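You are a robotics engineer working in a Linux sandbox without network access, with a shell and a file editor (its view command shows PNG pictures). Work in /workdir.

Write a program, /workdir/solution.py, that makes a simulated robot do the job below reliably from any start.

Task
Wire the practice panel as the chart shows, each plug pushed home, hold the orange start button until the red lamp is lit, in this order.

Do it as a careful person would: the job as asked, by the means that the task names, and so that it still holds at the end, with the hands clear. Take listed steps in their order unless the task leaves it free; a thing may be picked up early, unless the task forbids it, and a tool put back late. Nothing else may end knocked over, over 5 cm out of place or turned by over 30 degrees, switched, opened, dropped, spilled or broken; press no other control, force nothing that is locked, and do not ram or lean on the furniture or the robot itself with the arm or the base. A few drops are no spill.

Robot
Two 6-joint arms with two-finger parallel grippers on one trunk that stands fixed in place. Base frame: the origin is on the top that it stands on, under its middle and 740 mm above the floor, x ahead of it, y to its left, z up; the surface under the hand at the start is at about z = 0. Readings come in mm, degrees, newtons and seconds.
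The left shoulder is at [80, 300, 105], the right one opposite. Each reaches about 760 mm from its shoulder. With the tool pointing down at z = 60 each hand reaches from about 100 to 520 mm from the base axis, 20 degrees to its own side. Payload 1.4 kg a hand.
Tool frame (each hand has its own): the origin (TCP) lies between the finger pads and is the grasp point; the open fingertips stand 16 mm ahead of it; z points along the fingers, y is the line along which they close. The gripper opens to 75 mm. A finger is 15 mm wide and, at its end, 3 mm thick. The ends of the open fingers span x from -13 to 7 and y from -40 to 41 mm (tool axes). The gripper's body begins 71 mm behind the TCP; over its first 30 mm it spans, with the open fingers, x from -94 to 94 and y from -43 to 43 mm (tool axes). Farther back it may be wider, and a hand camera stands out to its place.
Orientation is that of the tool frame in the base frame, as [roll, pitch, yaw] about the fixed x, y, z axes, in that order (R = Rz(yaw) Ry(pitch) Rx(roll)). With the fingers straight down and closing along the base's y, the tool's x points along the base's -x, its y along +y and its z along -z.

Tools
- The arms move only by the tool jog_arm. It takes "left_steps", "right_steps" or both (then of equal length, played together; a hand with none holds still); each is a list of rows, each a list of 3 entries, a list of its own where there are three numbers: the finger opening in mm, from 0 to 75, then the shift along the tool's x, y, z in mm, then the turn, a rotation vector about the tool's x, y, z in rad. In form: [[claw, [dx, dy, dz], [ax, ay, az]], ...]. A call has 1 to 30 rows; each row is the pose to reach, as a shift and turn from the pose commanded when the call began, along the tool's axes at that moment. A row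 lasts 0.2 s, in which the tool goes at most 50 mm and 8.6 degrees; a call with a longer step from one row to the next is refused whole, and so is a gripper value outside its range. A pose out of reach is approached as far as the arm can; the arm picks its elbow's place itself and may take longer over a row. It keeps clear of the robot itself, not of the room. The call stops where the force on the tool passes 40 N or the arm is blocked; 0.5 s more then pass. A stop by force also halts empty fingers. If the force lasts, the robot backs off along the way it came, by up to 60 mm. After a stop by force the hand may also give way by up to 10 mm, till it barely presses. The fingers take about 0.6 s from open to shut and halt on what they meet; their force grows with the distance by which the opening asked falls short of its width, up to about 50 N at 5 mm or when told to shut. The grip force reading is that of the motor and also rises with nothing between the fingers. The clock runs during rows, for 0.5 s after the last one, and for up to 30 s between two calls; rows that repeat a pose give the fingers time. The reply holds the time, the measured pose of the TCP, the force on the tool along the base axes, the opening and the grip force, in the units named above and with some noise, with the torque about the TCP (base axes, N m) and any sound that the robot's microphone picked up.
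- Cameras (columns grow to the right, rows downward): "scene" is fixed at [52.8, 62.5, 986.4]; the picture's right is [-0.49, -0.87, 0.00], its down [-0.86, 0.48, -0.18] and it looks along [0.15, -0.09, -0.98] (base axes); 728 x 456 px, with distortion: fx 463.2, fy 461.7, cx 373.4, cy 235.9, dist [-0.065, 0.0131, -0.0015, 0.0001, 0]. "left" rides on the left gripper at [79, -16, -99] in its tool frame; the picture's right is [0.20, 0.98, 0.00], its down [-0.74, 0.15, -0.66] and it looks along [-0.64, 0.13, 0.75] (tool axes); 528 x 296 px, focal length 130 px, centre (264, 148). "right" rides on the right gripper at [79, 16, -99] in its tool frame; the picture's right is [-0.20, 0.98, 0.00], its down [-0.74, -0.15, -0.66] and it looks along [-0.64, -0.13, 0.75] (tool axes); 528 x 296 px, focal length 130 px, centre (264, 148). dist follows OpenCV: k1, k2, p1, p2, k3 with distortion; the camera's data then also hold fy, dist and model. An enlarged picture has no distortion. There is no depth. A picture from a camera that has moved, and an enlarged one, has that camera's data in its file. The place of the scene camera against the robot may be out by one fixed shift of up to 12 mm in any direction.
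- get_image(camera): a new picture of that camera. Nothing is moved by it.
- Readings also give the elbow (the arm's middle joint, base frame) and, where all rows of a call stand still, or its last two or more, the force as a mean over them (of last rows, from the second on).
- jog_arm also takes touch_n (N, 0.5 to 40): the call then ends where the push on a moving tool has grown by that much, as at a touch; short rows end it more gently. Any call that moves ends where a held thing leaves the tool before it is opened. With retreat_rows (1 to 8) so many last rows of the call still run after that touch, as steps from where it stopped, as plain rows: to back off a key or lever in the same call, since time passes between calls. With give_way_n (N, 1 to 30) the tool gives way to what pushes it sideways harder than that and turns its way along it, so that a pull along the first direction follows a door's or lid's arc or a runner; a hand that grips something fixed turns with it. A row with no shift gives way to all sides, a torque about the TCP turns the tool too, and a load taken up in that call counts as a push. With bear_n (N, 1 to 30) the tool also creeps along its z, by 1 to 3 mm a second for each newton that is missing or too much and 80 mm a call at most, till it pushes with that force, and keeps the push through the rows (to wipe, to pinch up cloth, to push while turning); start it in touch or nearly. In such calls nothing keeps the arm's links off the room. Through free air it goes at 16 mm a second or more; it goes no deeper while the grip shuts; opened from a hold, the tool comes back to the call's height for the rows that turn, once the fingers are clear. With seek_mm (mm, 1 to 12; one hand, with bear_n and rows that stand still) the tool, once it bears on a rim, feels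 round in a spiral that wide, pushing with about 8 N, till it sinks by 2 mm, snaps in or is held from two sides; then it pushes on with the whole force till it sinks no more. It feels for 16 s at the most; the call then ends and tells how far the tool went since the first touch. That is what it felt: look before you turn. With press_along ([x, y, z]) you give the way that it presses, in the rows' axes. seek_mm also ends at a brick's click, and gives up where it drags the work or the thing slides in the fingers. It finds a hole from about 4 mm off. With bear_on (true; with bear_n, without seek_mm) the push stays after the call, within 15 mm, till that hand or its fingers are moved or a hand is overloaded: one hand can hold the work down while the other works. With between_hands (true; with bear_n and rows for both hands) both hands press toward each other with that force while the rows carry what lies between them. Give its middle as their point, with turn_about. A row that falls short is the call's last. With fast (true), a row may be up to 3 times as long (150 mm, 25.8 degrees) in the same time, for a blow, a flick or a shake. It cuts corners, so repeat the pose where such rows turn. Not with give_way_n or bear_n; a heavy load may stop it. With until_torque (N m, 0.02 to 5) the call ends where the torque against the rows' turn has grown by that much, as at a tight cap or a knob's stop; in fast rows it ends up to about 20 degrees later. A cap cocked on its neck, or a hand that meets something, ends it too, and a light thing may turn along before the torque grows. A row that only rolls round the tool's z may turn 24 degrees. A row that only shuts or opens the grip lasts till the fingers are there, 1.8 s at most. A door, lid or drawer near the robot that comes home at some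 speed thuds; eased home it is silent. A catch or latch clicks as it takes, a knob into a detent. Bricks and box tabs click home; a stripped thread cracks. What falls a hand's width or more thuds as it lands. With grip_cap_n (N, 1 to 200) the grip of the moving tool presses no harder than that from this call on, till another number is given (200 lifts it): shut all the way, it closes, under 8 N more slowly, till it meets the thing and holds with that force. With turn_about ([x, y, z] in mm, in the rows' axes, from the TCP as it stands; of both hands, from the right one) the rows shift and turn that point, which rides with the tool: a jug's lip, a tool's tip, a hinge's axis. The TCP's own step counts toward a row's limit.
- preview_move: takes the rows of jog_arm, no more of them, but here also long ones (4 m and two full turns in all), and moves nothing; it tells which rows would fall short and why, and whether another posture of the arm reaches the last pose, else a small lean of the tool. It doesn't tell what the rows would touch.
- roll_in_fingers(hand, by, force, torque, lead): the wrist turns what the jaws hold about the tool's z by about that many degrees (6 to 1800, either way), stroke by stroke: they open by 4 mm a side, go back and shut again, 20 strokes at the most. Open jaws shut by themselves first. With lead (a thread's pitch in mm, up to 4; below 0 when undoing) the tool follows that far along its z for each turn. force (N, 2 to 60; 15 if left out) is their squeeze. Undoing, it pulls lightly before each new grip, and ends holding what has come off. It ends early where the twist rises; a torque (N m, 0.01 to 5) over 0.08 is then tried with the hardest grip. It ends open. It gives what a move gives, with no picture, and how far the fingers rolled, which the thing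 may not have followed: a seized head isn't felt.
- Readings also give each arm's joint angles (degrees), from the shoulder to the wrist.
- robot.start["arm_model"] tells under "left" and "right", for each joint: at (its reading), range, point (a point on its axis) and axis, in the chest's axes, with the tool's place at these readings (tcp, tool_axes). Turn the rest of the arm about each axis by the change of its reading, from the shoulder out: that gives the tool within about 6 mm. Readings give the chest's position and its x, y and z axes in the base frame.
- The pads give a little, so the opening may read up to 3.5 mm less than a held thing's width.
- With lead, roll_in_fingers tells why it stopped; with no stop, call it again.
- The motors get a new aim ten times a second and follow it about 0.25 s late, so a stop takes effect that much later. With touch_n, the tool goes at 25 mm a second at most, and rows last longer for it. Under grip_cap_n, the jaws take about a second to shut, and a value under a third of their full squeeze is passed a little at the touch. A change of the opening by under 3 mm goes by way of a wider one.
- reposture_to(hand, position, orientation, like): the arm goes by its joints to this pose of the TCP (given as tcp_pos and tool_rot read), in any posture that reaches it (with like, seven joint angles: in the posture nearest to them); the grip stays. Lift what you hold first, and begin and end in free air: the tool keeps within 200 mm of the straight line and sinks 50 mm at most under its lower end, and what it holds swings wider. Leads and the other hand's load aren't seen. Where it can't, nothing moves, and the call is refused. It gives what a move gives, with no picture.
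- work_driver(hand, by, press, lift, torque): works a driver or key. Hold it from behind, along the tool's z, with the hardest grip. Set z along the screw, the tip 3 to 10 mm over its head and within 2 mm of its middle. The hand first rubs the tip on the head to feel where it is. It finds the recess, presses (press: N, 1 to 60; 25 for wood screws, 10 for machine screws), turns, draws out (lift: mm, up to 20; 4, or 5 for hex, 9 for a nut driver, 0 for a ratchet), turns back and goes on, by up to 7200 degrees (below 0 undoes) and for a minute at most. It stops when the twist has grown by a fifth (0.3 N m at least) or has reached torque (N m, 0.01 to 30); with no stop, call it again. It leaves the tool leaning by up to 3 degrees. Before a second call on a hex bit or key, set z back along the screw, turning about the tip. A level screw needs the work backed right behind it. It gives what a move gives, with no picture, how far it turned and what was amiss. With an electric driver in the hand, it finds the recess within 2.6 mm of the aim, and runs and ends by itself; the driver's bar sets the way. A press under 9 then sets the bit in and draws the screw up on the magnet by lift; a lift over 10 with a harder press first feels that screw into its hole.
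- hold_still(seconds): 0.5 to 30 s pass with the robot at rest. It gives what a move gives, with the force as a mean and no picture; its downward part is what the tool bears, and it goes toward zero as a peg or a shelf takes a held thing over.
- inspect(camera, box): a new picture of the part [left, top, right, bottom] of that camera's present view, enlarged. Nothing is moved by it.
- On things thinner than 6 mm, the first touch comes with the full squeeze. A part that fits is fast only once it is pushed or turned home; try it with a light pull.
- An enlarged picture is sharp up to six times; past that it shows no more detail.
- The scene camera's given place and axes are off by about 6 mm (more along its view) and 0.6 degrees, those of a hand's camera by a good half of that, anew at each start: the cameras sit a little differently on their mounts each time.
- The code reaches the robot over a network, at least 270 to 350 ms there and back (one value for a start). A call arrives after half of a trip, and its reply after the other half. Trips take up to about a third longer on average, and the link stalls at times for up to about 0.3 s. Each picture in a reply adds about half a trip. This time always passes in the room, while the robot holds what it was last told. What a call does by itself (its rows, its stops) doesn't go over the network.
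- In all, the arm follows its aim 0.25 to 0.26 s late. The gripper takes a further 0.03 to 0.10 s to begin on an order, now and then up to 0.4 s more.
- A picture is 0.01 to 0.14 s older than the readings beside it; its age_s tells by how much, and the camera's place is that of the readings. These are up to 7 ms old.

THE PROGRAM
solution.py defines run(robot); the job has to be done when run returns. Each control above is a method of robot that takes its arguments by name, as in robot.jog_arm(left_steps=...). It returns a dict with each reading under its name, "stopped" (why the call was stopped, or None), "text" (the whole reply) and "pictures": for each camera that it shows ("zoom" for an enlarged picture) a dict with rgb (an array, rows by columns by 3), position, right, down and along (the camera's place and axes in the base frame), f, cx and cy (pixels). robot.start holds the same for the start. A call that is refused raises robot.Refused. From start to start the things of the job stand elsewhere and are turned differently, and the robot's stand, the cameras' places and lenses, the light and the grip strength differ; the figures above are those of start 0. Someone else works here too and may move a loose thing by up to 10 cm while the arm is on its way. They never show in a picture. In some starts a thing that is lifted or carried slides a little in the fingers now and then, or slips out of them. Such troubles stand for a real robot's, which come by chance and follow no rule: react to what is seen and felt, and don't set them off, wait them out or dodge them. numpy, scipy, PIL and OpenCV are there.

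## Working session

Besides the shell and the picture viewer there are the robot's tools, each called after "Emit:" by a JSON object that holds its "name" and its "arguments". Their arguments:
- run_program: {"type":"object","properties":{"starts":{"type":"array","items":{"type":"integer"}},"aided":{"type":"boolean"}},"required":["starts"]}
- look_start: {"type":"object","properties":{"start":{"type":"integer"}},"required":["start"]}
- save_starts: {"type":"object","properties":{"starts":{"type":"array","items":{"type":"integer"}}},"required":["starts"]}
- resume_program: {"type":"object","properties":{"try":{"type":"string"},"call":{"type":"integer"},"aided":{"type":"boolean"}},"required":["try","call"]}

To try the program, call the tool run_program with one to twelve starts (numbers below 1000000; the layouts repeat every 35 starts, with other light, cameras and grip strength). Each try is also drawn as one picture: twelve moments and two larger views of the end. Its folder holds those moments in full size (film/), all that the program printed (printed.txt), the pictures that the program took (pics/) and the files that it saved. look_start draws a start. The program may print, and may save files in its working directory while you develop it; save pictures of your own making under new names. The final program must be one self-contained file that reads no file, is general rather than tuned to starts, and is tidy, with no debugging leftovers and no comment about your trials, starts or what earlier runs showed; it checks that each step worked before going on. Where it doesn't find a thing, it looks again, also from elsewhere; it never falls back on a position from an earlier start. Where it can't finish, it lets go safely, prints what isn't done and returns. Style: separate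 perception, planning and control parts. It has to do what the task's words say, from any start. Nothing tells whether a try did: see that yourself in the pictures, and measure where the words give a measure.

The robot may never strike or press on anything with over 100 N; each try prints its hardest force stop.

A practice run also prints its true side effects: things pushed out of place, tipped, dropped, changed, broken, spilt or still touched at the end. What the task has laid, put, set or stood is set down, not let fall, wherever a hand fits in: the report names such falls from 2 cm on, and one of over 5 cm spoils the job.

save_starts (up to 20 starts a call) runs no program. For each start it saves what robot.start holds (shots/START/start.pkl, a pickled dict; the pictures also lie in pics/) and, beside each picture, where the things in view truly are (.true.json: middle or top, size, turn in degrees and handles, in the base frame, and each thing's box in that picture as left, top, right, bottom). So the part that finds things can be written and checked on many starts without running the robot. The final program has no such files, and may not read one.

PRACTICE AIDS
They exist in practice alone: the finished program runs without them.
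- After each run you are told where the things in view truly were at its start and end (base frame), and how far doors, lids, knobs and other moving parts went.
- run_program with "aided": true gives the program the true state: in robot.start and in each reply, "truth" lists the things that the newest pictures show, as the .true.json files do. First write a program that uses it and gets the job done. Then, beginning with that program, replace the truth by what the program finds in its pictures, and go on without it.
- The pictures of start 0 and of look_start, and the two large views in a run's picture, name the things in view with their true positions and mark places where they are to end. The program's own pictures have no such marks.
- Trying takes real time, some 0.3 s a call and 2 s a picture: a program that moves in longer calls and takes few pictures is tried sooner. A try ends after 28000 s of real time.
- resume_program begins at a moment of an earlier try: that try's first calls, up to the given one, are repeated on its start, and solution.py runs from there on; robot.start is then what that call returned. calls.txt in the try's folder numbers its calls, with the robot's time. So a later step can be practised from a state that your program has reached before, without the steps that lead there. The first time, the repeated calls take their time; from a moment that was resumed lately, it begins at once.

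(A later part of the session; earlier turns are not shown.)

```bash
cd /workdir && cat parts/a_geometry.py parts/b_models.py
```

```text
"""Wire the practice panel as its chart shows, then hold START until the RUN lamp is lit.

Every plug is picked from above, turned in the fingers against the panel's edge until it points
nearly along them, steered over its socket by the hand's camera and pushed home.

The parts are: geometry, models of the things and the robot, perception, planning, control, the job.
Lengths are in mm, angles in degrees. All places are in the panel's frame: the origin is on the table
under the panel's middle, x points away from the operator, y to the left and z up.
"""
import re
from contextlib import suppress
from dataclasses import dataclass, field
from functools import partial, reduce
from itertools import combinations, product

import cv2
import numpy as np
from scipy.optimize import least_squares
from scipy.sparse.csgraph import dijkstra
from scipy.spatial.transform import Rotation

# ======================================================================================================
# Geometry
# ======================================================================================================

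UP = np.array([0.0, 0.0, 1.0])
IDENTITY = np.eye(4)


def unit(v):
    v = np.asarray(v, float)
    return v / np.maximum(np.linalg.norm(v, axis=-1, keepdims=True), 1e-12)


def length(v):
    return np.linalg.norm(v, axis=-1)


def heading(degrees):
    """Level unit vectors."""
    angle = np.radians(degrees)
    return np.stack([np.cos(angle), np.sin(angle), 0 * angle], -1)


def bearing(v):
    return np.degrees(np.arctan2(v[..., 1], v[..., 0]))


def dipped(azimuth, slope):
    """Unit vectors with a bearing that point below the level by a slope."""
    angle = np.radians(slope)[..., None]
    return np.cos(angle) * heading(azimuth) - np.sin(angle) * UP


def dip(v):
    return np.degrees(np.arctan2(-v[..., 2], length(v[..., :2])))


def angle_between(a, b):
    return np.degrees(np.arccos(np.clip((unit(a) * unit(b)).sum(-1), -1, 1)))


def turn(axis, degrees):
    """Rotation matrices about one axis."""
    cross = np.cross(np.eye(3), unit(axis))
    angle = np.radians(degrees)[..., None, None]
    return np.eye(3) + np.sin(angle) * cross + (1 - np.cos(angle)) * cross @ cross


def rotvec(R):
    return Rotation.from_matrix(R).as_rotvec(degrees=True)


def from_rotvec(v):
    return Rotation.from_rotvec(v, degrees=True).as_matrix()


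def turn_onto(a, b):
    """The least rotation that takes direction a to direction b."""
    return from_rotvec(unit(np.cross(a, b)) * angle_between(a, b))


def pose(R, p):
    T = np.zeros(np.broadcast_shapes(np.shape(R)[:-2], np.shape(p)[:-1]) + (4, 4))
    T[..., :3, :3], T[..., :3, 3], T[..., 3, 3] = R, p, 1
    return T


def frame(z, y, origin):
    """The pose with the given z axis whose y axis is nearest to the given one."""
    z, x = unit(z), unit(np.cross(y, z))
    return pose(np.stack(np.broadcast_arrays(x, np.cross(z, x), z), -1), origin)


def inv(T):
    return np.linalg.inv(T)


def apply(T, points):
    """Points moved by one pose, or by each pose of a stack."""
    points = np.asarray(points, float)
    shift = T[..., :3, 3] if points.ndim == 1 or T.ndim == 2 else T[..., None, :3, 3]
    return points @ np.swapaxes(T[..., :3, :3], -1, -2) + shift


def shifted(T, offset):
    return pose(T[..., :3, :3], T[..., :3, 3] + np.asarray(offset, float))


def nudged(T, change):
    """T turned about its own origin by the rotation vector change[:3] and shifted by change[3:]."""
    return pose(from_rotvec(change[:3]) @ T[:3, :3], T[:3, 3] + change[3:])


def change_between(A, B):
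    """The change for which nudged(A, change) is B."""
    return np.concatenate([rotvec(B[..., :3, :3] @ np.swapaxes(A[..., :3, :3], -1, -2)),
                           B[..., :3, 3] - A[..., :3, 3]], -1)


def placed(R, local, world):
    """The pose with rotation R that brings a point of its own frame to a point of the world."""
    return pose(R, world - R @ local)


def nearest_rotation(columns):
    u, _, vt = np.linalg.svd(np.array(columns, float).T)
    return u @ vt


def grid(*ranges):
    return [values.ravel() for values in np.meshgrid(*ranges)]


def cube(middle, half):
    return middle + half * np.stack(grid([-1, 1], [-1, 1], [-1, 1]), 1)


def disc(middle, radius):
    return middle + radius * heading(np.arange(12) * 30.0)


def segment_distance(points, a, b):
    share = np.clip((points - a) @ (b - a) / ((b - a) @ (b - a)), 0, 1)
    return length(points - a - share[..., None] * (b - a))


def box_distance(points, low, high):
    out = np.maximum(np.asarray(low) - points, points - np.asarray(high))
    return length(np.maximum(out, 0)) + np.minimum(out.max(-1), 0)
# ======================================================================================================
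# Models of the things and the robot
# ======================================================================================================

PANEL_HALF, PANEL_TOP = np.array([85.0, 150.0]), 52.0
SOCKET_TOP, SOCKET_RADIUS, BUTTON_TRAVEL = 54.5, 7.5, 4.0
SOCKETS = {'+24 V': (12, 122), '0 V': (-48, 122), 'FUSE 1': (12, 76), 'FUSE 2': (-48, 76),
           'JOG 13': (-8, 27), 'JOG 14': (-52, 27), 'START 13': (-8, -25), 'START 14': (-52, -25),
           'RUN X1': (-8, -75), 'RUN X2': (-52, -75), 'READY X1': (-8, -122), 'READY X2': (-52, -122)}
# name: x, y, radius, foot, top, colour
FITTINGS = {'FUSE': (48, 76, 8, 52, 62, 'dark'), 'JOG': (48, 27, 13.5, 58, 66, 'orange'),
            'START': (48, -25, 13.5, 58, 66, 'orange'), 'RUN': (48, -75, 14.2, 52, 62, 'red'),
            'READY': (48, -122, 14.2, 52, 62, 'green'), 'SUPPLY': (48, 122, 17, 52, 52, 'cyan')}
ROUND_PARTS = {name: (x, y, SOCKET_RADIUS, PANEL_TOP, SOCKET_TOP, {'+24 V': 'red', '0 V': 'blue'}.get(name, 'dark'))
               for name, (x, y) in SOCKETS.items()} | FITTINGS
LEAD_COLOURS, LEAD_LENGTH = ('red', 'yellow', 'green', 'blue'), 350.0

# The chart leans on a stand and shows the panel enlarged. Its origin is the middle of its lower edge.
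CHART_SCALE, CHART_MIDDLE, CHART_SIZE = 1.26, 156.0, np.array([195.0, 420.0, 268.0])
CHART_SLOPE = np.array([np.cos(np.radians(61.5)), 0, np.sin(np.radians(61.5))])
CHART_NORMAL = np.cross([0, 1, 0], -CHART_SLOPE)

# Boxes (low corner, high corner): the panel, its sockets, its buttons, and the neighbouring work place.
FIXED_BOXES = [([-85, -150, 0], [85, 150, PANEL_TOP]), ([-60, -130, 0], [20, 130, SOCKET_TOP]),
               ([34, -137, 0], [62, 85, 66]), ([215, 450, 0], [500, 950, 330])]
WORK_ZONE = ([-345, -560], [290, 560])
CHART_ZONE, BACK_WALL = ([150, -340, 0], [450, 340, 280]), 405.0

# A plug's origin is where the pin leaves the body; z runs along the pin and y stands on a flat of the body.
PIN_LENGTH, BODY_LENGTH, PLUG_RADIUS, BOOT_END = 18.0, 34.0, 6.0, 42.0
PIN_TIP, PLUG_MIDDLE = np.array([0, 0, PIN_LENGTH]), np.array([0, 0, -15.0])

# Where a plug picked off the table lies between the pads (tool frame), and how far behind its origin.
PINCH, HOLD_BACK, FINGER_TIP = np.array([-1.0, 0, 10.5]), 23.0, 16.0
FINGER_MARK, SHUT_TIPS = np.array([4.2, 1.5, 15.3]), np.array([2.0, 0, FINGER_TIP])
HELD_GAPS = (9.5, 14.0)


def top_of(name):
    x, y, _, _, top, _ = ROUND_PARTS[name]
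    return np.array([x, y, top], float)


def on_chart(x, y):
    return (CHART_MIDDLE + CHART_SCALE * x) * CHART_SLOPE + [0, CHART_SCALE * y, 0]


def seated_plug(socket):
    return frame(-UP, [0, 1, 0], top_of(socket))


def held_plug(angle, hold_back=HOLD_BACK, sunk=0.0):
    """A plug in the tool's frame, turned by an angle from the fingers toward the camera and sunk away from it."""
    R = turn([0, 1, 0], np.float64(angle))
    return pose(R, PINCH + np.asarray(hold_back)[..., None] * R[..., 2] - np.asarray(sunk)[..., None] * R[..., 0])


def grip_angle(held):
    return np.degrees(np.arctan2(held[0, 2], held[2, 2]))


def grip_place(held):
    """The hold_back and sunk of a held plug."""
    sunk, _, along = apply(inv(held), PINCH)
    return -along, sunk


def lathe(profile, sides):
    """Corners of a many-sided solid of revolution from (z, radius across the flats) pairs."""
    ring = heading((np.arange(sides) + 0.5) * 360 / sides) / np.cos(np.pi / sides)
    return np.concatenate([radius * ring + z * UP for z, radius in profile])


PLUG_PARTS = {'body': lathe([(0, 6), (-31, 6), (-BODY_LENGTH, 4.7)], 8),
              'boot': lathe([(-BODY_LENGTH, 3.7), (-BOOT_END, 2.5)], 12),
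              'pin': lathe([(0, 2), (15.5, 2), (PIN_LENGTH, 0.8)], 12)}


class Kinematics:
    """Closed-form kinematics of one arm in the robot's frame, from the robot's description of its joints.

    The joints are swing, shoulder, elbow, wrist pitch, wrist yaw and roll."""

    USED = [0, 1, 3, 4, 5, 6]

    def __init__(self, description, chest):
        self.at, self.limits, points, axes = (np.array(description[key], float)[self.USED]
                                              for key in ('at', 'range', 'point', 'axis'))
        self.points, self.axes = points + chest, unit(axes)
        self.home = pose(nearest_rotation(description['tool_axes']), np.array(description['tcp']) + chest)
        self.foot = self.points[0] * [1, 1, 0]
        wrist = self.points[5] + self.axes[5] * ((self.points[4] - self.points[5]) @ self.axes[5])
        self.wrist_in_tool = apply(inv(self.home), wrist)
        chain = (np.array([*self.points[1:4], wrist]) - self.foot) @ np.array([heading(bearing(wrist - self.foot)), UP]).T
        self.shoulder = chain[0]
        self.nose = wrist + 72 * unit(np.cross(wrist - self.points[3], np.cross(UP, wrist - self.foot)))
        self.upper, self.fore, self.neck = length(np.diff(chain, axis=0))
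        self.signs = np.sign([self.axes[0, 2], 1, 1, 1, self.axes[4] @ -self.home[:3, 0], self.axes[5] @ self.home[:3, 2]])
        self.zero = np.zeros(6)
        self.zero = self.at - self.solve(self.home)[0]

    def links(self, q):
        """How the joint angles (..., 6) move each link from where the description has it."""
        T, moves = IDENTITY, []
        for point, axis, change in zip(self.points, self.axes, np.moveaxis(q - self.at, -1, 0)):
            T = T @ placed(turn(axis, change), point, point)
            moves.append(T)
        return moves

    def forward(self, q):
        return self.links(q)[-1] @ self.home

    def skeleton(self, q):
        """The shoulder, the elbow, the forearm's end, the wrist, and the wrist's motor that stands out ahead of it."""
        moves = self.links(q)
        return np.stack([apply(moves[0], self.points[1]), apply(moves[1], self.points[2]), apply(moves[2], self.points[3]),
                         apply(moves[5] @ self.home, self.wrist_in_tool), apply(moves[3], self.nose)], -2)

    def solve(self, T):
        """Joint angles for tool poses (..., 4, 4), and how far they keep from the arm's limits."""
        wrist = apply(T, self.wrist_in_tool) - self.foot
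        ahead = heading(bearing(wrist))
        x, y, z = (T[..., :3, k] for k in range(3))
        x_left, y_left, z_left = ((axis * np.cross(UP, ahead)).sum(-1) for axis in (x, y, z))
        pitch = np.arctan2((z * ahead).sum(-1), z[..., 2]) % (2 * np.pi)
        out = length(wrist[..., :2]) - self.neck * np.sin(pitch) - self.shoulder[0]
        up = wrist[..., 2] - self.neck * np.cos(pitch) - self.shoulder[1]
        span = np.hypot(out, up)

        def corner(a, b, c):
            return np.arccos(np.clip((a * a + b * b - c * c) / (2 * a * b), -1, 1))
        shoulder = np.arctan2(out, up) - corner(self.upper, span, self.fore)
        elbow = np.pi - corner(self.upper, self.fore, span)
        angles = [np.radians(bearing(wrist)), shoulder, elbow, pitch - shoulder - elbow,
                  np.arcsin(np.clip(z_left, -1, 1)), np.arctan2(x_left, y_left)]
        q = np.degrees(np.stack(angles, -1)) * self.signs + self.zero
        return q, np.minimum(self.margin(q), self.upper + self.fore - 3 - span)

    def margin(self, q):
        return np.minimum(q - self.limits[:, 0], self.limits[:, 1] - q).min(-1)


class ArmModel:
    """Where a hand and its camera truly are for given joint readings.

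    It learns the joints' offsets and the foot's pose from sightings of the panel. What is left over at the
    latest sighting is kept as a fix for the moves close by. The joints' stiffness is in N mm to the degree."""

    STIFFNESS = np.radians([80, 80, 80, 10, 10, 10]) * 1000
    SPREAD = np.r_[3, 3, 3, 3, 3, 3, 1, 1, 1, 15, 15, 3]
    SCATTER = np.r_[0.4, 0.4, 0.4, 1.5, 1.5, 1.5]

    def __init__(self, kinematics, robot_pose, seat):
        self.kinematics, self.seat = kinematics, seat
        self.drawn_foot = robot_pose @ pose(np.eye(3), kinematics.foot)
        self.errors, self.fix, self.sightings = np.zeros(12), IDENTITY, []

    @property
    def base(self):
        return self.fix @ nudged(self.drawn_foot, self.errors[6:]) @ pose(np.eye(3), -self.kinematics.foot)

    @property
    def foot(self):
        return apply(self.base, self.kinematics.foot)

    @property
    def doubt(self):
        """By how many degrees and millimetres the camera's pose may be out."""
        return [(4.0, 20.0), (1.9, 10.0), (1.4, 7.0), (1.0, 5.0)][min(len(self.sightings), 3)]

    def tool(self, q):
        return self.base @ self.kinematics.forward(q + self.errors[:6])

    def skeleton(self, q):
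        return apply(self.base, self.kinematics.skeleton(q + self.errors[:6]))

    def solve(self, T):
        true, margin = self.kinematics.solve(inv(self.base) @ T)
        q = true - self.errors[:6]
        return q, np.minimum(margin + 2, self.kinematics.margin(q))

    def aim_to_press(self, q, point, force):
        """The aim of the motors with which a point of the tool presses down with a force at these joint angles."""
        sinks = apply(self.tool(q[..., None, :]), point)[..., 2] - apply(self.tool(q[..., None, :] + np.eye(6)), point)[..., 2]
        return q + force * np.degrees(sinks) / self.STIFFNESS

    def learn(self, q, camera):
        self.sightings = [(p, c) for p, c in self.sightings if np.abs(p - q).max() > 8] + [(q, camera)]
        joints, cameras = map(np.array, zip(*self.sightings))
        self.fix, tools = IDENTITY, cameras @ inv(self.seat)

        def misfit(errors):
            self.errors = errors
            return np.r_[(change_between(self.tool(joints), tools) / self.SCATTER).ravel(), errors / self.SPREAD]
        self.errors = least_squares(misfit, self.errors, loss='soft_l1', f_scale=2, x_scale=self.SPREAD, max_nfev=12).x
        self.fix = tools[-1] @ inv(self.tool(q))
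```

```bash
cd /workdir && cat parts/c_pictures.py parts/e_plugs.py
```

```text
# ======================================================================================================
# Perception: pictures, spots, edges and the fingers
# ======================================================================================================

CIRCLE = heading(np.arange(16) * 22.5)[:, :2]


def camera_pose(picture):
    return pose(nearest_rotation([picture[key] for key in ('right', 'down', 'along')]), picture['position'])


class View:
    """A picture as a pinhole camera. Its pose (axes: right, down, along) is in doubt by (degrees, mm).

    located tells whether the pose has been corrected by the panel in the picture."""

    def __init__(self, picture, camera, doubt):
        self.rgb = np.ascontiguousarray(picture['rgb'], np.uint8)
        self.f = float(picture['f'])
        self.centre = np.array([picture['cx'], picture['cy']], float) - 0.5
        self.size = np.array(self.rgb.shape[1::-1])
        self.pose, self.doubt, self.located = camera, np.repeat(doubt, 3), False
        if 'dist' in picture:
            bent, straight = (np.array([[self.f, 0, self.centre[0]], [0, fy, self.centre[1]], [0, 0, 1]])
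                              for fy in (picture['fy'], self.f))
            self.rgb = cv2.undistort(self.rgb, bent, np.array(picture['dist']), None, straight)

    @property
    def eye(self):
        return self.pose[:3, 3]

    def project(self, points, camera=None):
        camera = self.pose if camera is None else camera
        p = (np.asarray(points, float) - camera[:3, 3]) @ camera[:3, :3]
        return self.f * p[..., :2] / np.maximum(p[..., 2:], 1e-3) + self.centre

    def rays(self, pixels):
        xy = (np.asarray(pixels, float) - self.centre) / self.f
        return unit(np.concatenate([xy, np.ones_like(xy[..., :1])], -1)) @ self.pose[:3, :3].T

    def on_level(self, pixels, z):
        rays = self.rays(pixels)
        return self.eye + rays * ((z - self.eye[2]) / np.minimum(rays[..., 2], -1e-3))[..., None]

    def scale_at(self, point):
        """Pixels to the millimetre."""
        return self.f / max((point - self.eye) @ self.pose[:3, 2], 20)

    def shows(self, pixels, border=1):
        return ((pixels >= border) & (pixels <= self.size - 1 - border)).all(-1)

    def sample(self, pixels, image=None):
        image = self.rgb if image is None else image
        flat = np.clip(np.asarray(pixels, np.float32).reshape(-1, 2), -9, 9999)
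        grid = np.resize(flat, (len(flat) // 1024 + 1, 1024, 2))
        values = cv2.remap(image, grid, None, cv2.INTER_LINEAR, borderMode=cv2.BORDER_REPLICATE)
        return values.reshape(-1, *image.shape[2:])[:len(flat)].reshape(np.shape(pixels)[:-1] + image.shape[2:])

    def mask(self, points):
        """The pixels that the convex hull of the points covers."""
        covered = np.zeros(self.rgb.shape[:2], np.uint8)
        pairs = (points[:, None] + np.linspace(0, 1, 9)[:, None, None, None] * (points - points[:, None])).reshape(-1, 3)
        pairs = pairs[(pairs - self.eye) @ self.pose[:3, 2] > 10]
        if len(pairs):
            cv2.fillConvexPoly(covered, cv2.convexHull(np.clip(self.project(pairs), -2e4, 2e4).astype(np.int32)), 1)
        return covered > 0


def colour_name(rgb, white):
    r, g, b = np.asarray(rgb, float) / np.maximum(white, 1)
    top, low = max(r, g, b), min(r, g, b)
    if top - low < 0.14 or top - low < 0.3 * top:
        return 'dark' if top < 0.75 else 'white'
    hue = np.degrees(np.arctan2(np.sqrt(3) * (g - b), 2 * r - g - b)) % 360
    names = [(13, 'red'), (37, 'orange'), (75, 'yellow'), (175, 'green'), (207, 'cyan'), (290, 'blue'), (361, 'red')]
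    return next(name for limit, name in names if hue < limit)


@dataclass
class Spots:
    pixels: np.ndarray
    radii: np.ndarray
    colours: np.ndarray


def find_spots(view):
    """Compact dark or coloured spots on a white ground."""
    grey = view.rgb.min(2)
    found = []
    for level in range(36, 215, 16):
        for contour in cv2.findContours((grey < level).astype(np.uint8), cv2.RETR_LIST, cv2.CHAIN_APPROX_NONE)[0]:
            if not 6 <= len(contour) <= 900 or cv2.contourArea(contour, True) > 0:
                continue
            x, y, w, h = cv2.boundingRect(contour)
            if x == 0 or y == 0 or x + w >= view.size[0] or y + h >= view.size[1] or min(w, h) < 2:
                continue
            m = cv2.moments(cv2.drawContours(np.zeros((h, w), np.uint8), [contour - [x, y]], 0, 1, -1), True)
            spread = np.array([[m['mu20'], m['mu11']], [m['mu11'], m['mu02']]]) / m['m00'] + np.eye(2) / 12
            values, axes = np.linalg.eigh(spread)
            radii = 2 * np.sqrt(values)
            if m['m00'] < 0.9 * np.pi * radii.prod() or radii[1] > 6 * radii[0]:
                continue
            middle = np.array([x + m['m10'] / m['m00'], y + m['m01'] / m['m00']])
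            outside = view.sample(middle + (CIRCLE * (1.3 * radii + 1.5)) @ axes.T).astype(float)
            inside = np.median(view.sample(middle + (CIRCLE * 0.62 * radii) @ axes.T), 0)
            white = np.median(outside[np.argsort(outside.min(1))[len(CIRCLE) // 3:]], 0)
            if white.min() >= 0.78 * white.max() and inside.min() <= 0.72 * white.min():
                off_level = abs(level - (inside.min() + white.min()) / 2)
                found.append((off_level, middle, np.sqrt(radii.prod()), colour_name(inside, white)))
    spots = [(np.full(2, -999.0), 1.0, 'none')]
    for _, middle, radius, name in sorted(found, key=lambda spot: spot[0]):
        if all(np.hypot(*(middle - other)) > 0.7 * min(radius, r) + 0.5 or max(radius, r) > 1.8 * min(radius, r)
               for other, r, _ in spots):
            spots.append((middle, radius, name))
    return Spots(*map(np.array, zip(*spots)))


def profiles(view, image, pixels, normals, steps):
    along = np.stack([-normals[:, 1], normals[:, 0]], 1)
    lines = pixels[:, None] + steps[:, None] * normals[:, None]
    return sum(view.sample(lines + k * along[:, None], image) for k in (-0.7, 0, 0.7)) / 3


def steepest(rise, offsets):
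    """The offset of each row's peak, near ones preferred, and its height (0 where there is none)."""
    best = (rise[:, 1:-1] * (1 - 0.4 * (offsets[1:-1] / offsets[-1]) ** 2)).argmax(1) + 1
    before, peak, after = (rise[np.arange(len(best)), best + k] for k in (-1, 0, 1))
    fraction = np.clip(0.5 * (after - before) / np.maximum(2 * peak - before - after, 1e-6), -1, 1)
    return offsets[best] + 0.5 * fraction, peak * ((peak >= before) & (peak >= after))


def find_edges(view, image, pixels, normals, reach):
    """Where the image rises most steeply along each normal within reach pixels, and by how much."""
    steps = np.arange(-reach - 1.5, reach + 1.75, 0.5)
    profile = profiles(view, image, pixels, normals, steps)
    offsets, heights = steepest(profile[:, 4:] - profile[:, :-4], steps[2:-2])
    return pixels + offsets[:, None] * normals, heights * view.shows(pixels, 2)


def centre_edges(view, pixels, normals):
    """Edges moved to where the colour changes fastest, which does not favour the darker side."""
    steps = np.arange(-3, 3.25, 0.5)
    profile = profiles(view, view.rgb.astype(np.float32), pixels, normals, steps)
    mix = (profile * unit(profile[:, -1] - profile[:, 0])[:, None]).sum(-1)
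    offsets, heights = steepest(mix[:, 4:] - mix[:, :-4], steps[2:-2])
    return pixels + (offsets * (heights > 0))[:, None] * normals


def find_fingertip(view, tip):
    """The pixel of a dark fingertip that is near the given point; None where it does not stand out."""
    end, root, beside = view.project([tip, tip + [0, np.sign(tip[1]), -10], tip + [0, 1, 0]])
    along = unit(end - root)
    steps = np.arange(-16, 10, 0.1)[:, None, None] * along + np.arange(-12, 12, 0.1)[:, None] * [along[1], -along[0]]
    pixels = end + length(beside - end) * steps
    patch = view.sample(pixels).max(2)
    dark, light = np.percentile(patch[:30], 8), np.median(patch)
    count, labels = cv2.connectedComponents((patch < (dark + light) / 2).astype(np.uint8))
    finger = labels == 1 + np.bincount(labels[0], minlength=count + 1)[1:].argmax()
    widths = finger.sum(1) / 10
    last = np.flatnonzero(np.r_[9, widths[1:]] > 1.2)[-1]
    if light < 1.5 * dark + 10 or not 60 < last < len(widths) - 5 or not 2 < widths[last - 25] < 9:
        return None
    return pixels[last - 20:last][finger[last - 20:last]].mean(0)


def find_camera_seat(view, gap):
    """The camera's true pose from the open fingers, for a view posed in the tool's frame; or None."""
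    tips = np.array([FINGER_MARK + [0, gap / 2, 0]] * 2) * [[1, 1, 1], [1, -1, 1]]
    pixels = [find_fingertip(view, tip) for tip in tips]
    if any(pixel is None for pixel in pixels):
        return None
    result = least_squares(lambda shift: (view.project(tips, shifted(view.pose, shift)) - pixels).ravel(), np.zeros(3))
    return shifted(view.pose, result.x) if length(result.fun) < 0.8 * view.scale_at(tips[0]) else None
# ======================================================================================================
# Perception: plugs
# ======================================================================================================


def tint(view, colour):
    """How much each pixel looks like a lead's colour, or like the brass of a pin: about 0 to 1."""
    r, g, b = np.moveaxis(view.rgb.astype(np.float32), 2, 0)
    top = np.maximum(np.maximum(r, g), b) + 20
    if colour == 'red':
        return np.clip((r - np.maximum(g, b) - 0.8 * np.abs(g - b)) / top / 0.55, 0, 1)
    if colour == 'yellow':
        return np.clip((np.minimum(r, g) - b - np.maximum(np.abs(r - g) - 0.15 * top, 0)) / top / 0.55, 0, 1)
    if colour == 'green':
        return np.clip(((g - r) / top - 0.15) / 0.4, 0, 1) * np.clip((g - b) / top / 0.12, 0, 1)
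    if colour == 'blue':
        return np.clip((b - np.maximum(r, g)) / top / 0.4, 0, 1)
    return np.clip((r - b) / top / 0.4 + 0.3, 0, 1.5)


def stencil(along, across):
    return np.array([(z, w) for z in along for w in across], float)


# Points (along the plug, across it) on the parts of a plug and beside them.
STENCILS = {'body': stencil((-3, -9, -15, -21, -27), (-4, 0, 4)), 'boot': stencil((-37, -41), (0,)),
            'beside': stencil((-3, -11, -19, -27), (-9.5, 9.5)), 'neck': stencil((-41,), (-6, 6)),
            'front': stencil((5,), (-4.5, 4.5)), 'rim': stencil((2.5,), (-4, 4)), 'pin': stencil((8, 13), (0,)),
            'cable': stencil((-47, -52, -57), (-6, -4, -2, 0, 2, 4, 6)),
            'beyond': stencil((24, 28, 32), (-6, -4, -2, 0, 2, 4, 6))}


class Witness:
    """A view tinted for one lead. visible(points) tells which points nothing known hides from it."""

    def __init__(self, view, colour, visible=lambda points: True):
        self.view, self.visible = view, visible
        self.lead, self.brass = tint(view, colour), tint(view, 'brass')

    def under(self, plugs, name, image):
        """The image under a stencil for a stack of plug poses."""
        origins, axes, points = plugs[:, None, :3, 3], plugs[:, None, :3, 2], STENCILS[name]
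        across = unit(np.cross(axes, origins - self.view.eye))
        return self.view.sample(self.view.project(origins + points[:, :1] * axes + points[:, 1:] * across), image)

    def likeness(self, plugs):
        """How well each pose explains a whole plug: up to about 1."""
        body, beside, front, neck, boot, pin = (self.under(plugs, name, self.lead).mean(1)
                                                for name in ('body', 'beside', 'front', 'neck', 'boot', 'pin'))
        cable, beyond = (self.under(plugs, name, self.lead).reshape(len(plugs), 3, -1).max(2).mean(1)
                         for name in ('cable', 'beyond'))
        return 0.7 * (body - 0.7 * beside - 0.25 * front - 0.2 * neck) + body * (0.15 * (boot - pin + cable) - 0.1 * beyond)

    def front_likeness(self, plugs):
        """How well each pose explains the front of a plug and its pin."""
        body, beside, front, rim = (self.under(plugs, name, self.lead)[:, :count].mean(1)
                                    for name, count in (('body', 6), ('beside', 4), ('front', 2), ('rim', 2)))
        pin = self.under(plugs, 'pin', self.brass).mean(1) - self.under(plugs, 'front', self.brass).mean(1)
        return body - 0.7 * beside - 0.4 * (front + rim) + 0.5 * pin

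    def fill(self, points):
        """How much of the picture close around each point has the lead's colour."""
        right, down = self.view.pose[:3, :2].T
        pixels = self.view.project(points[:, None] + 3.5 * (CIRCLE[::2, :1] * right + CIRCLE[::2, 1:] * down))
        return (self.view.sample(pixels, self.lead) * self.view.shows(pixels)).mean(1)


def plug_outline(view, plug):
    """Points on the plug's silhouette (in its own frame), their pixels, outward normals and parts."""
    hulls = {}
    for name, corners in PLUG_PARTS.items():
        pixels = view.project(apply(plug, corners)).astype(np.float32)
        order = cv2.convexHull(pixels, returnPoints=False)[:, 0]
        hulls[name] = corners[order], pixels[order]
    found = []
    for name, (corners, pixels) in hulls.items():
        others = [hull[1] for other, hull in hulls.items() if other != name]
        for a, b, p, q in zip(corners, np.roll(corners, -1, 0), pixels, np.roll(pixels, -1, 0)):
            normal = unit([q[1] - p[1], p[0] - q[0]])
            count = int(length(b - a) / 1.5 + 0.6) * (length(q - p) > 0.3)
            for share in (np.arange(count) + 0.5) / max(count, 1):
                pixel = p + share * (q - p)
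                if all(cv2.pointPolygonTest(hull, tuple(map(float, pixel + normal)), True) < -1 for hull in others):
                    found.append((a + share * (b - a), normal, name))
    return tuple(map(np.array, zip(*found)))


class Trace:
    """The edges that a picture has within reach mm of a plug's outline."""

    def __init__(self, witness, plug, reach):
        view, scale = witness.view, witness.view.scale_at(plug[:3, 3])
        points, normals, names = plug_outline(view, plug)
        pixels = view.project(apply(plug, points))
        seen = view.shows(pixels, 3) & witness.visible(apply(plug, points))
        edges, heights, on_pin = pixels.copy(), np.zeros(len(pixels)), names == 'pin'
        for part, image in ((seen & ~on_pin, witness.lead), (seen & on_pin, witness.brass)):
            if part.any():
                edges[part], heights[part] = find_edges(view, -image, pixels[part], normals[part], np.ceil(1 + reach * scale))
        good = heights > np.where(on_pin, 0.06, 0.12)
        if (good & on_pin).any():
            edges[good & on_pin] = centre_edges(view, edges[good & on_pin], normals[good & on_pin])
        self.view, self.noise = view, 0.35 + 0.1 * scale * reach
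        self.counts = np.maximum([(seen & ~on_pin).sum(), (seen & on_pin).sum()], 8)
        self.points, self.normals, self.edges, self.on_pin = points[good], normals[good], edges[good], on_pin[good]

    def misses(self, plug, swell):
        """By how many standard deviations each edge is off. Blur may make the body swell a little."""
        across = ((self.view.project(apply(plug, self.points)) - self.edges) * self.normals).sum(1)
        return (across + swell * ~self.on_pin) / self.noise

    def shares(self, plug, swell):
        near = np.abs(self.misses(plug, swell)) < 2
        return np.array([(near & ~self.on_pin).sum(), (near & self.on_pin).sum()]) / self.counts


@dataclass
class Sighting:
    """A plug's pose, and the least shares of its body's and its pin's outline that the pictures bear out."""
    pose: np.ndarray
    body: float = 0.0
    pin: float = 0.0
    likeness: float = 0.0

    @property
    def middle(self):
        return apply(self.pose, PLUG_MIDDLE)

    @property
    def worth(self):
        return self.body + self.likeness

    @property
    def front_worth(self):
        return self.body + 0.5 * self.pin


def fit_plug(witnesses, plug, doubts):
    """Sharpen a plug's pose on its outline. doubts(pose) gives what speaks against a pose, in standard deviations."""
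    swells = np.zeros(len(witnesses))
    for reach in (3.0, 1.5, 0.8):
        traces, start = [Trace(witness, plug, reach) for witness in witnesses], plug
        if min(len(trace.points) for trace in traces) < 10:
            return Sighting(plug)

        def moved(c):
            return start @ pose(from_rotvec([c[0], c[1], 0]), c[2:5])

        def misfit(c):
            guess = moved(c)
            miss = np.concatenate([trace.misses(guess, swell) for trace, swell in zip(traces, c[5:])])
            return np.r_[0.6 * np.sign(miss) * np.sqrt(np.log1p(miss ** 2)), doubts(guess), c[5:] / 0.3]
        change = least_squares(misfit, np.r_[np.zeros(5), swells], max_nfev=15).x
        plug, swells = moved(change), change[5:]
    shares = np.min([trace.shares(plug, swell) for trace, swell in zip(traces, swells)], 0)
    return Sighting(plug, *shares, np.mean([witness.likeness(plug[None])[0] for witness in witnesses]))


def likely_plugs(witnesses, middles, axes):
    """For each middle the direction in which it looks most like a plug, where it does at all."""
    options = []
    for part in np.array_split(middles, 1 + len(middles) * len(axes) // 6000) if len(middles) else []:
        plugs = frame(axes, UP, part[:, None] - PLUG_MIDDLE[2] * axes)
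        scores = np.mean([witness.likeness(plugs.reshape(-1, 4, 4)) for witness in witnesses], 0).reshape(len(part), -1)
        options += [Sighting(row[score.argmax()], likeness=score.max()) for row, score in zip(plugs, scores) if score.max() > 0.4]
    return options


def distinct(view, sightings, apart):
    """The five surest sightings that lie apart in a picture."""
    kept = []
    for sighting in sorted(sightings, key=lambda s: -s.worth):
        if len(kept) < 5 and all(length(view.project(sighting.middle) - view.project(other.middle))
                                 > apart * view.scale_at(other.middle) for other in kept):
            kept.append(sighting)
    return kept


def unlikely_pixels(view, room):
    """Where the picture shows things that have a lead's colour but are no loose plug."""
    hulls = [apply(seated_plug(socket), PLUG_PARTS['body'] * [1.3, 1.3, 1]) for socket in room.seated]
    hulls += [disc(top_of(name), ROUND_PARTS[name][2]) for name in ('JOG', 'START', 'RUN', 'READY')]
    if room.chart is not None:
        hulls.append(apply(room.chart, [up * CHART_SLOPE + [0, y, 0] for up in (15, 310) for y in (-210, 210)]))
    return reduce(np.logical_or, map(view.mask, hulls))


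def find_lying_plugs(view, colour, ignored, expected=None):
    """Plugs that lie flat on the table or the panel, or as high and as steep as an expected one; the surest first."""
    witness, options = Witness(view, colour), []
    rows, columns = np.nonzero((witness.lead > 0.45) & ~ignored)
    pixels = np.stack([columns, rows], 1)[::1 + len(rows) // 20000]
    stances = [(PLUG_RADIUS, 0.0), (PANEL_TOP + PLUG_RADIUS, 0.0)]
    if expected is not None:
        stance = apply(expected, PLUG_MIDDLE)[2], np.clip(dip(expected[:3, 2]), -85, 85)
        stances += [stance] * bool((np.abs(np.subtract(stances, stance)) > [8, 12]).any(1).all())
    for kind, (level, slope) in enumerate(stances):
        middles = np.unique(np.round(view.on_level(pixels, level) / [2.5, 2.5, 1]), axis=0) * [2.5, 2.5, 1]
        outside = box_distance(middles[:, :2], -PANEL_HALF, PANEL_HALF)
        middles = middles[(outside > 0, outside < 0, outside < 150)[kind] & (box_distance(middles[:, :2], *WORK_ZONE) < 0)]
        fill = witness.fill(middles)
        options += likely_plugs([witness], middles[np.argsort(-fill)[:min((fill > 0.5).sum(), 1500)]],
                                dipped(np.r_[0:360:10.0], slope))

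    def fit(start):
        return fit_plug([witness], start.pose, lambda plug: [(apply(plug, PLUG_MIDDLE)[2] - start.middle[2]) / 2.5,
                                                             (dip(plug[:3, 2]) - dip(start.pose[:3, 2])) / 3])
    sure = 1.33 if expected is None else 1.15
    return [sighting for sighting in distinct(view, map(fit, distinct(view, options, 11)), 9) if sighting.worth > sure]


def find_plugs_in_space(views, colour, room, around):
    """Loose plugs in any attitude near a point, by two views of them; the surest first."""
    witnesses = [Witness(view, colour) for view in views]
    middles = np.stack(grid(*(np.r_[-120:121:3.0] + value for value in around[:2]), np.r_[6:125:3.0]), 1)
    for witness in witnesses:
        middles = middles[witness.view.sample(witness.view.project(middles), witness.lead) > 0.45]
    middles = middles[room.solid_distance(middles) > 3]
    fill = np.min([witness.fill(middles) for witness in witnesses], 0)
    axes = dipped(*grid(np.r_[0:360:15.0], [-35.0, -15, 0, 15, 35, 55, 70, 85]))
    options = likely_plugs(witnesses, middles[np.argsort(-fill)[:min((fill > 0.5).sum(), 500)]], axes)
    fits = (fit_plug(witnesses, option.pose, lambda plug: []) for option in distinct(views[0], options, 6))
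    return [sighting for sighting in distinct(views[0], fits, 12) if sighting.worth > 1.05]


def clear_of_fingers(eye, held, points):
    """Which points of a held plug an eye sees in front of the pads, where it is well lit (tool frame)."""
    clear = (points - PINCH) @ held[:3, 2] > 3
    for y in np.sign(eye[1]) * np.array([PLUG_RADIUS, PLUG_RADIUS + 3]):
        share = (y - eye[1]) / (points[:, 1] - eye[1])
        x, _, z = (eye + share[:, None] * (points - eye)).T
        clear &= ~((share < 1.08) & (x < 9) & (z < FINGER_TIP + 2))
    return clear


def find_held_plug(views, colour, before):
    """The plug between the fingers, for views posed in the tool's frame; or None.

    The pads keep it in the hand's middle plane. A view from the side shows all the rest. The hand's own camera
    sees that plane nearly edge-on, so with it alone the earlier grip angle is trusted unless another fits much better."""
    witnesses = [Witness(view, colour) for view in views]
    angle, sunk = grip_angle(before), grip_place(before)[1]
    sideways = any(abs(unit(view.eye - PINCH)[1]) > 0.3 for view in views)
    plane = 0.5 if len(views) > 1 else 0.1

    def fit(start, spread):
        def doubts(held):
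            return [(grip_place(held)[1] - sunk) / (10 if sideways else 2.5), (grip_angle(held) - grip_angle(start)) / spread,
                    (held[1, 3] - before[1, 3]) / plane, np.degrees(held[1, 2] - before[1, 2]) / (0.3 + 2 * plane)]
        for witness in witnesses:
            witness.visible = partial(clear_of_fingers, witness.view.eye, start)
        return fit_plug(witnesses, start, doubts)

    def likeliest(angles, sinkings):
        starts = held_plug(*grid(angles, np.r_[5:38:1.5], sinkings))
        return starts[sum(witness.front_likeness(starts) for witness in witnesses).argmax()]

    best = fit(before, 20 if sideways else 0.7)
    if sideways and best.front_worth < 1.1:
        others = [fit(likeliest(angle + np.r_[-span:span + 1:span / 6], np.r_[-8:13:2.0]), 20) for span in (12, 42)]
        best = max(best, *others, key=lambda s: s.front_worth - abs(grip_angle(s.pose) - angle) / 100)
    if not sideways and best.front_worth < 1.0:
        best = max(best, fit(likeliest([angle], [sunk]), 0.7), key=lambda s: s.front_worth)
    if not sideways and best.front_worth < 0.8:
        turned = max((fit(likeliest([other], [sunk]), 6) for other in (5, 25, 45, 65, 85)), key=lambda s: s.front_worth)
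        best = turned if turned.front_worth > max(best.front_worth + 0.3, 1.05) else best
    return best if best.front_worth > 0.6 else None


def find_standing_plug(view, colour, socket):
    """How far a plug stands out of a socket beyond home; None if none is seen in it."""
    lowest = SOCKET_TOP + (5 if ROUND_PARTS[socket][5] == colour else -3)
    witness, home = Witness(view, colour, lambda points: points[:, 2] > lowest), seated_plug(socket)

    def doubts(plug):
        return [*((plug[:2, 3] - home[:2, 3]) / 0.4), *(np.degrees(plug[:2, 2]) / 2)]
    best = max((fit_plug([witness], shifted(home, rise * UP), doubts) for rise in (0, 5, 10)), key=lambda s: s.worth)
    return best.pose[2, 3] - SOCKET_TOP if best.worth > 0.8 else None
```

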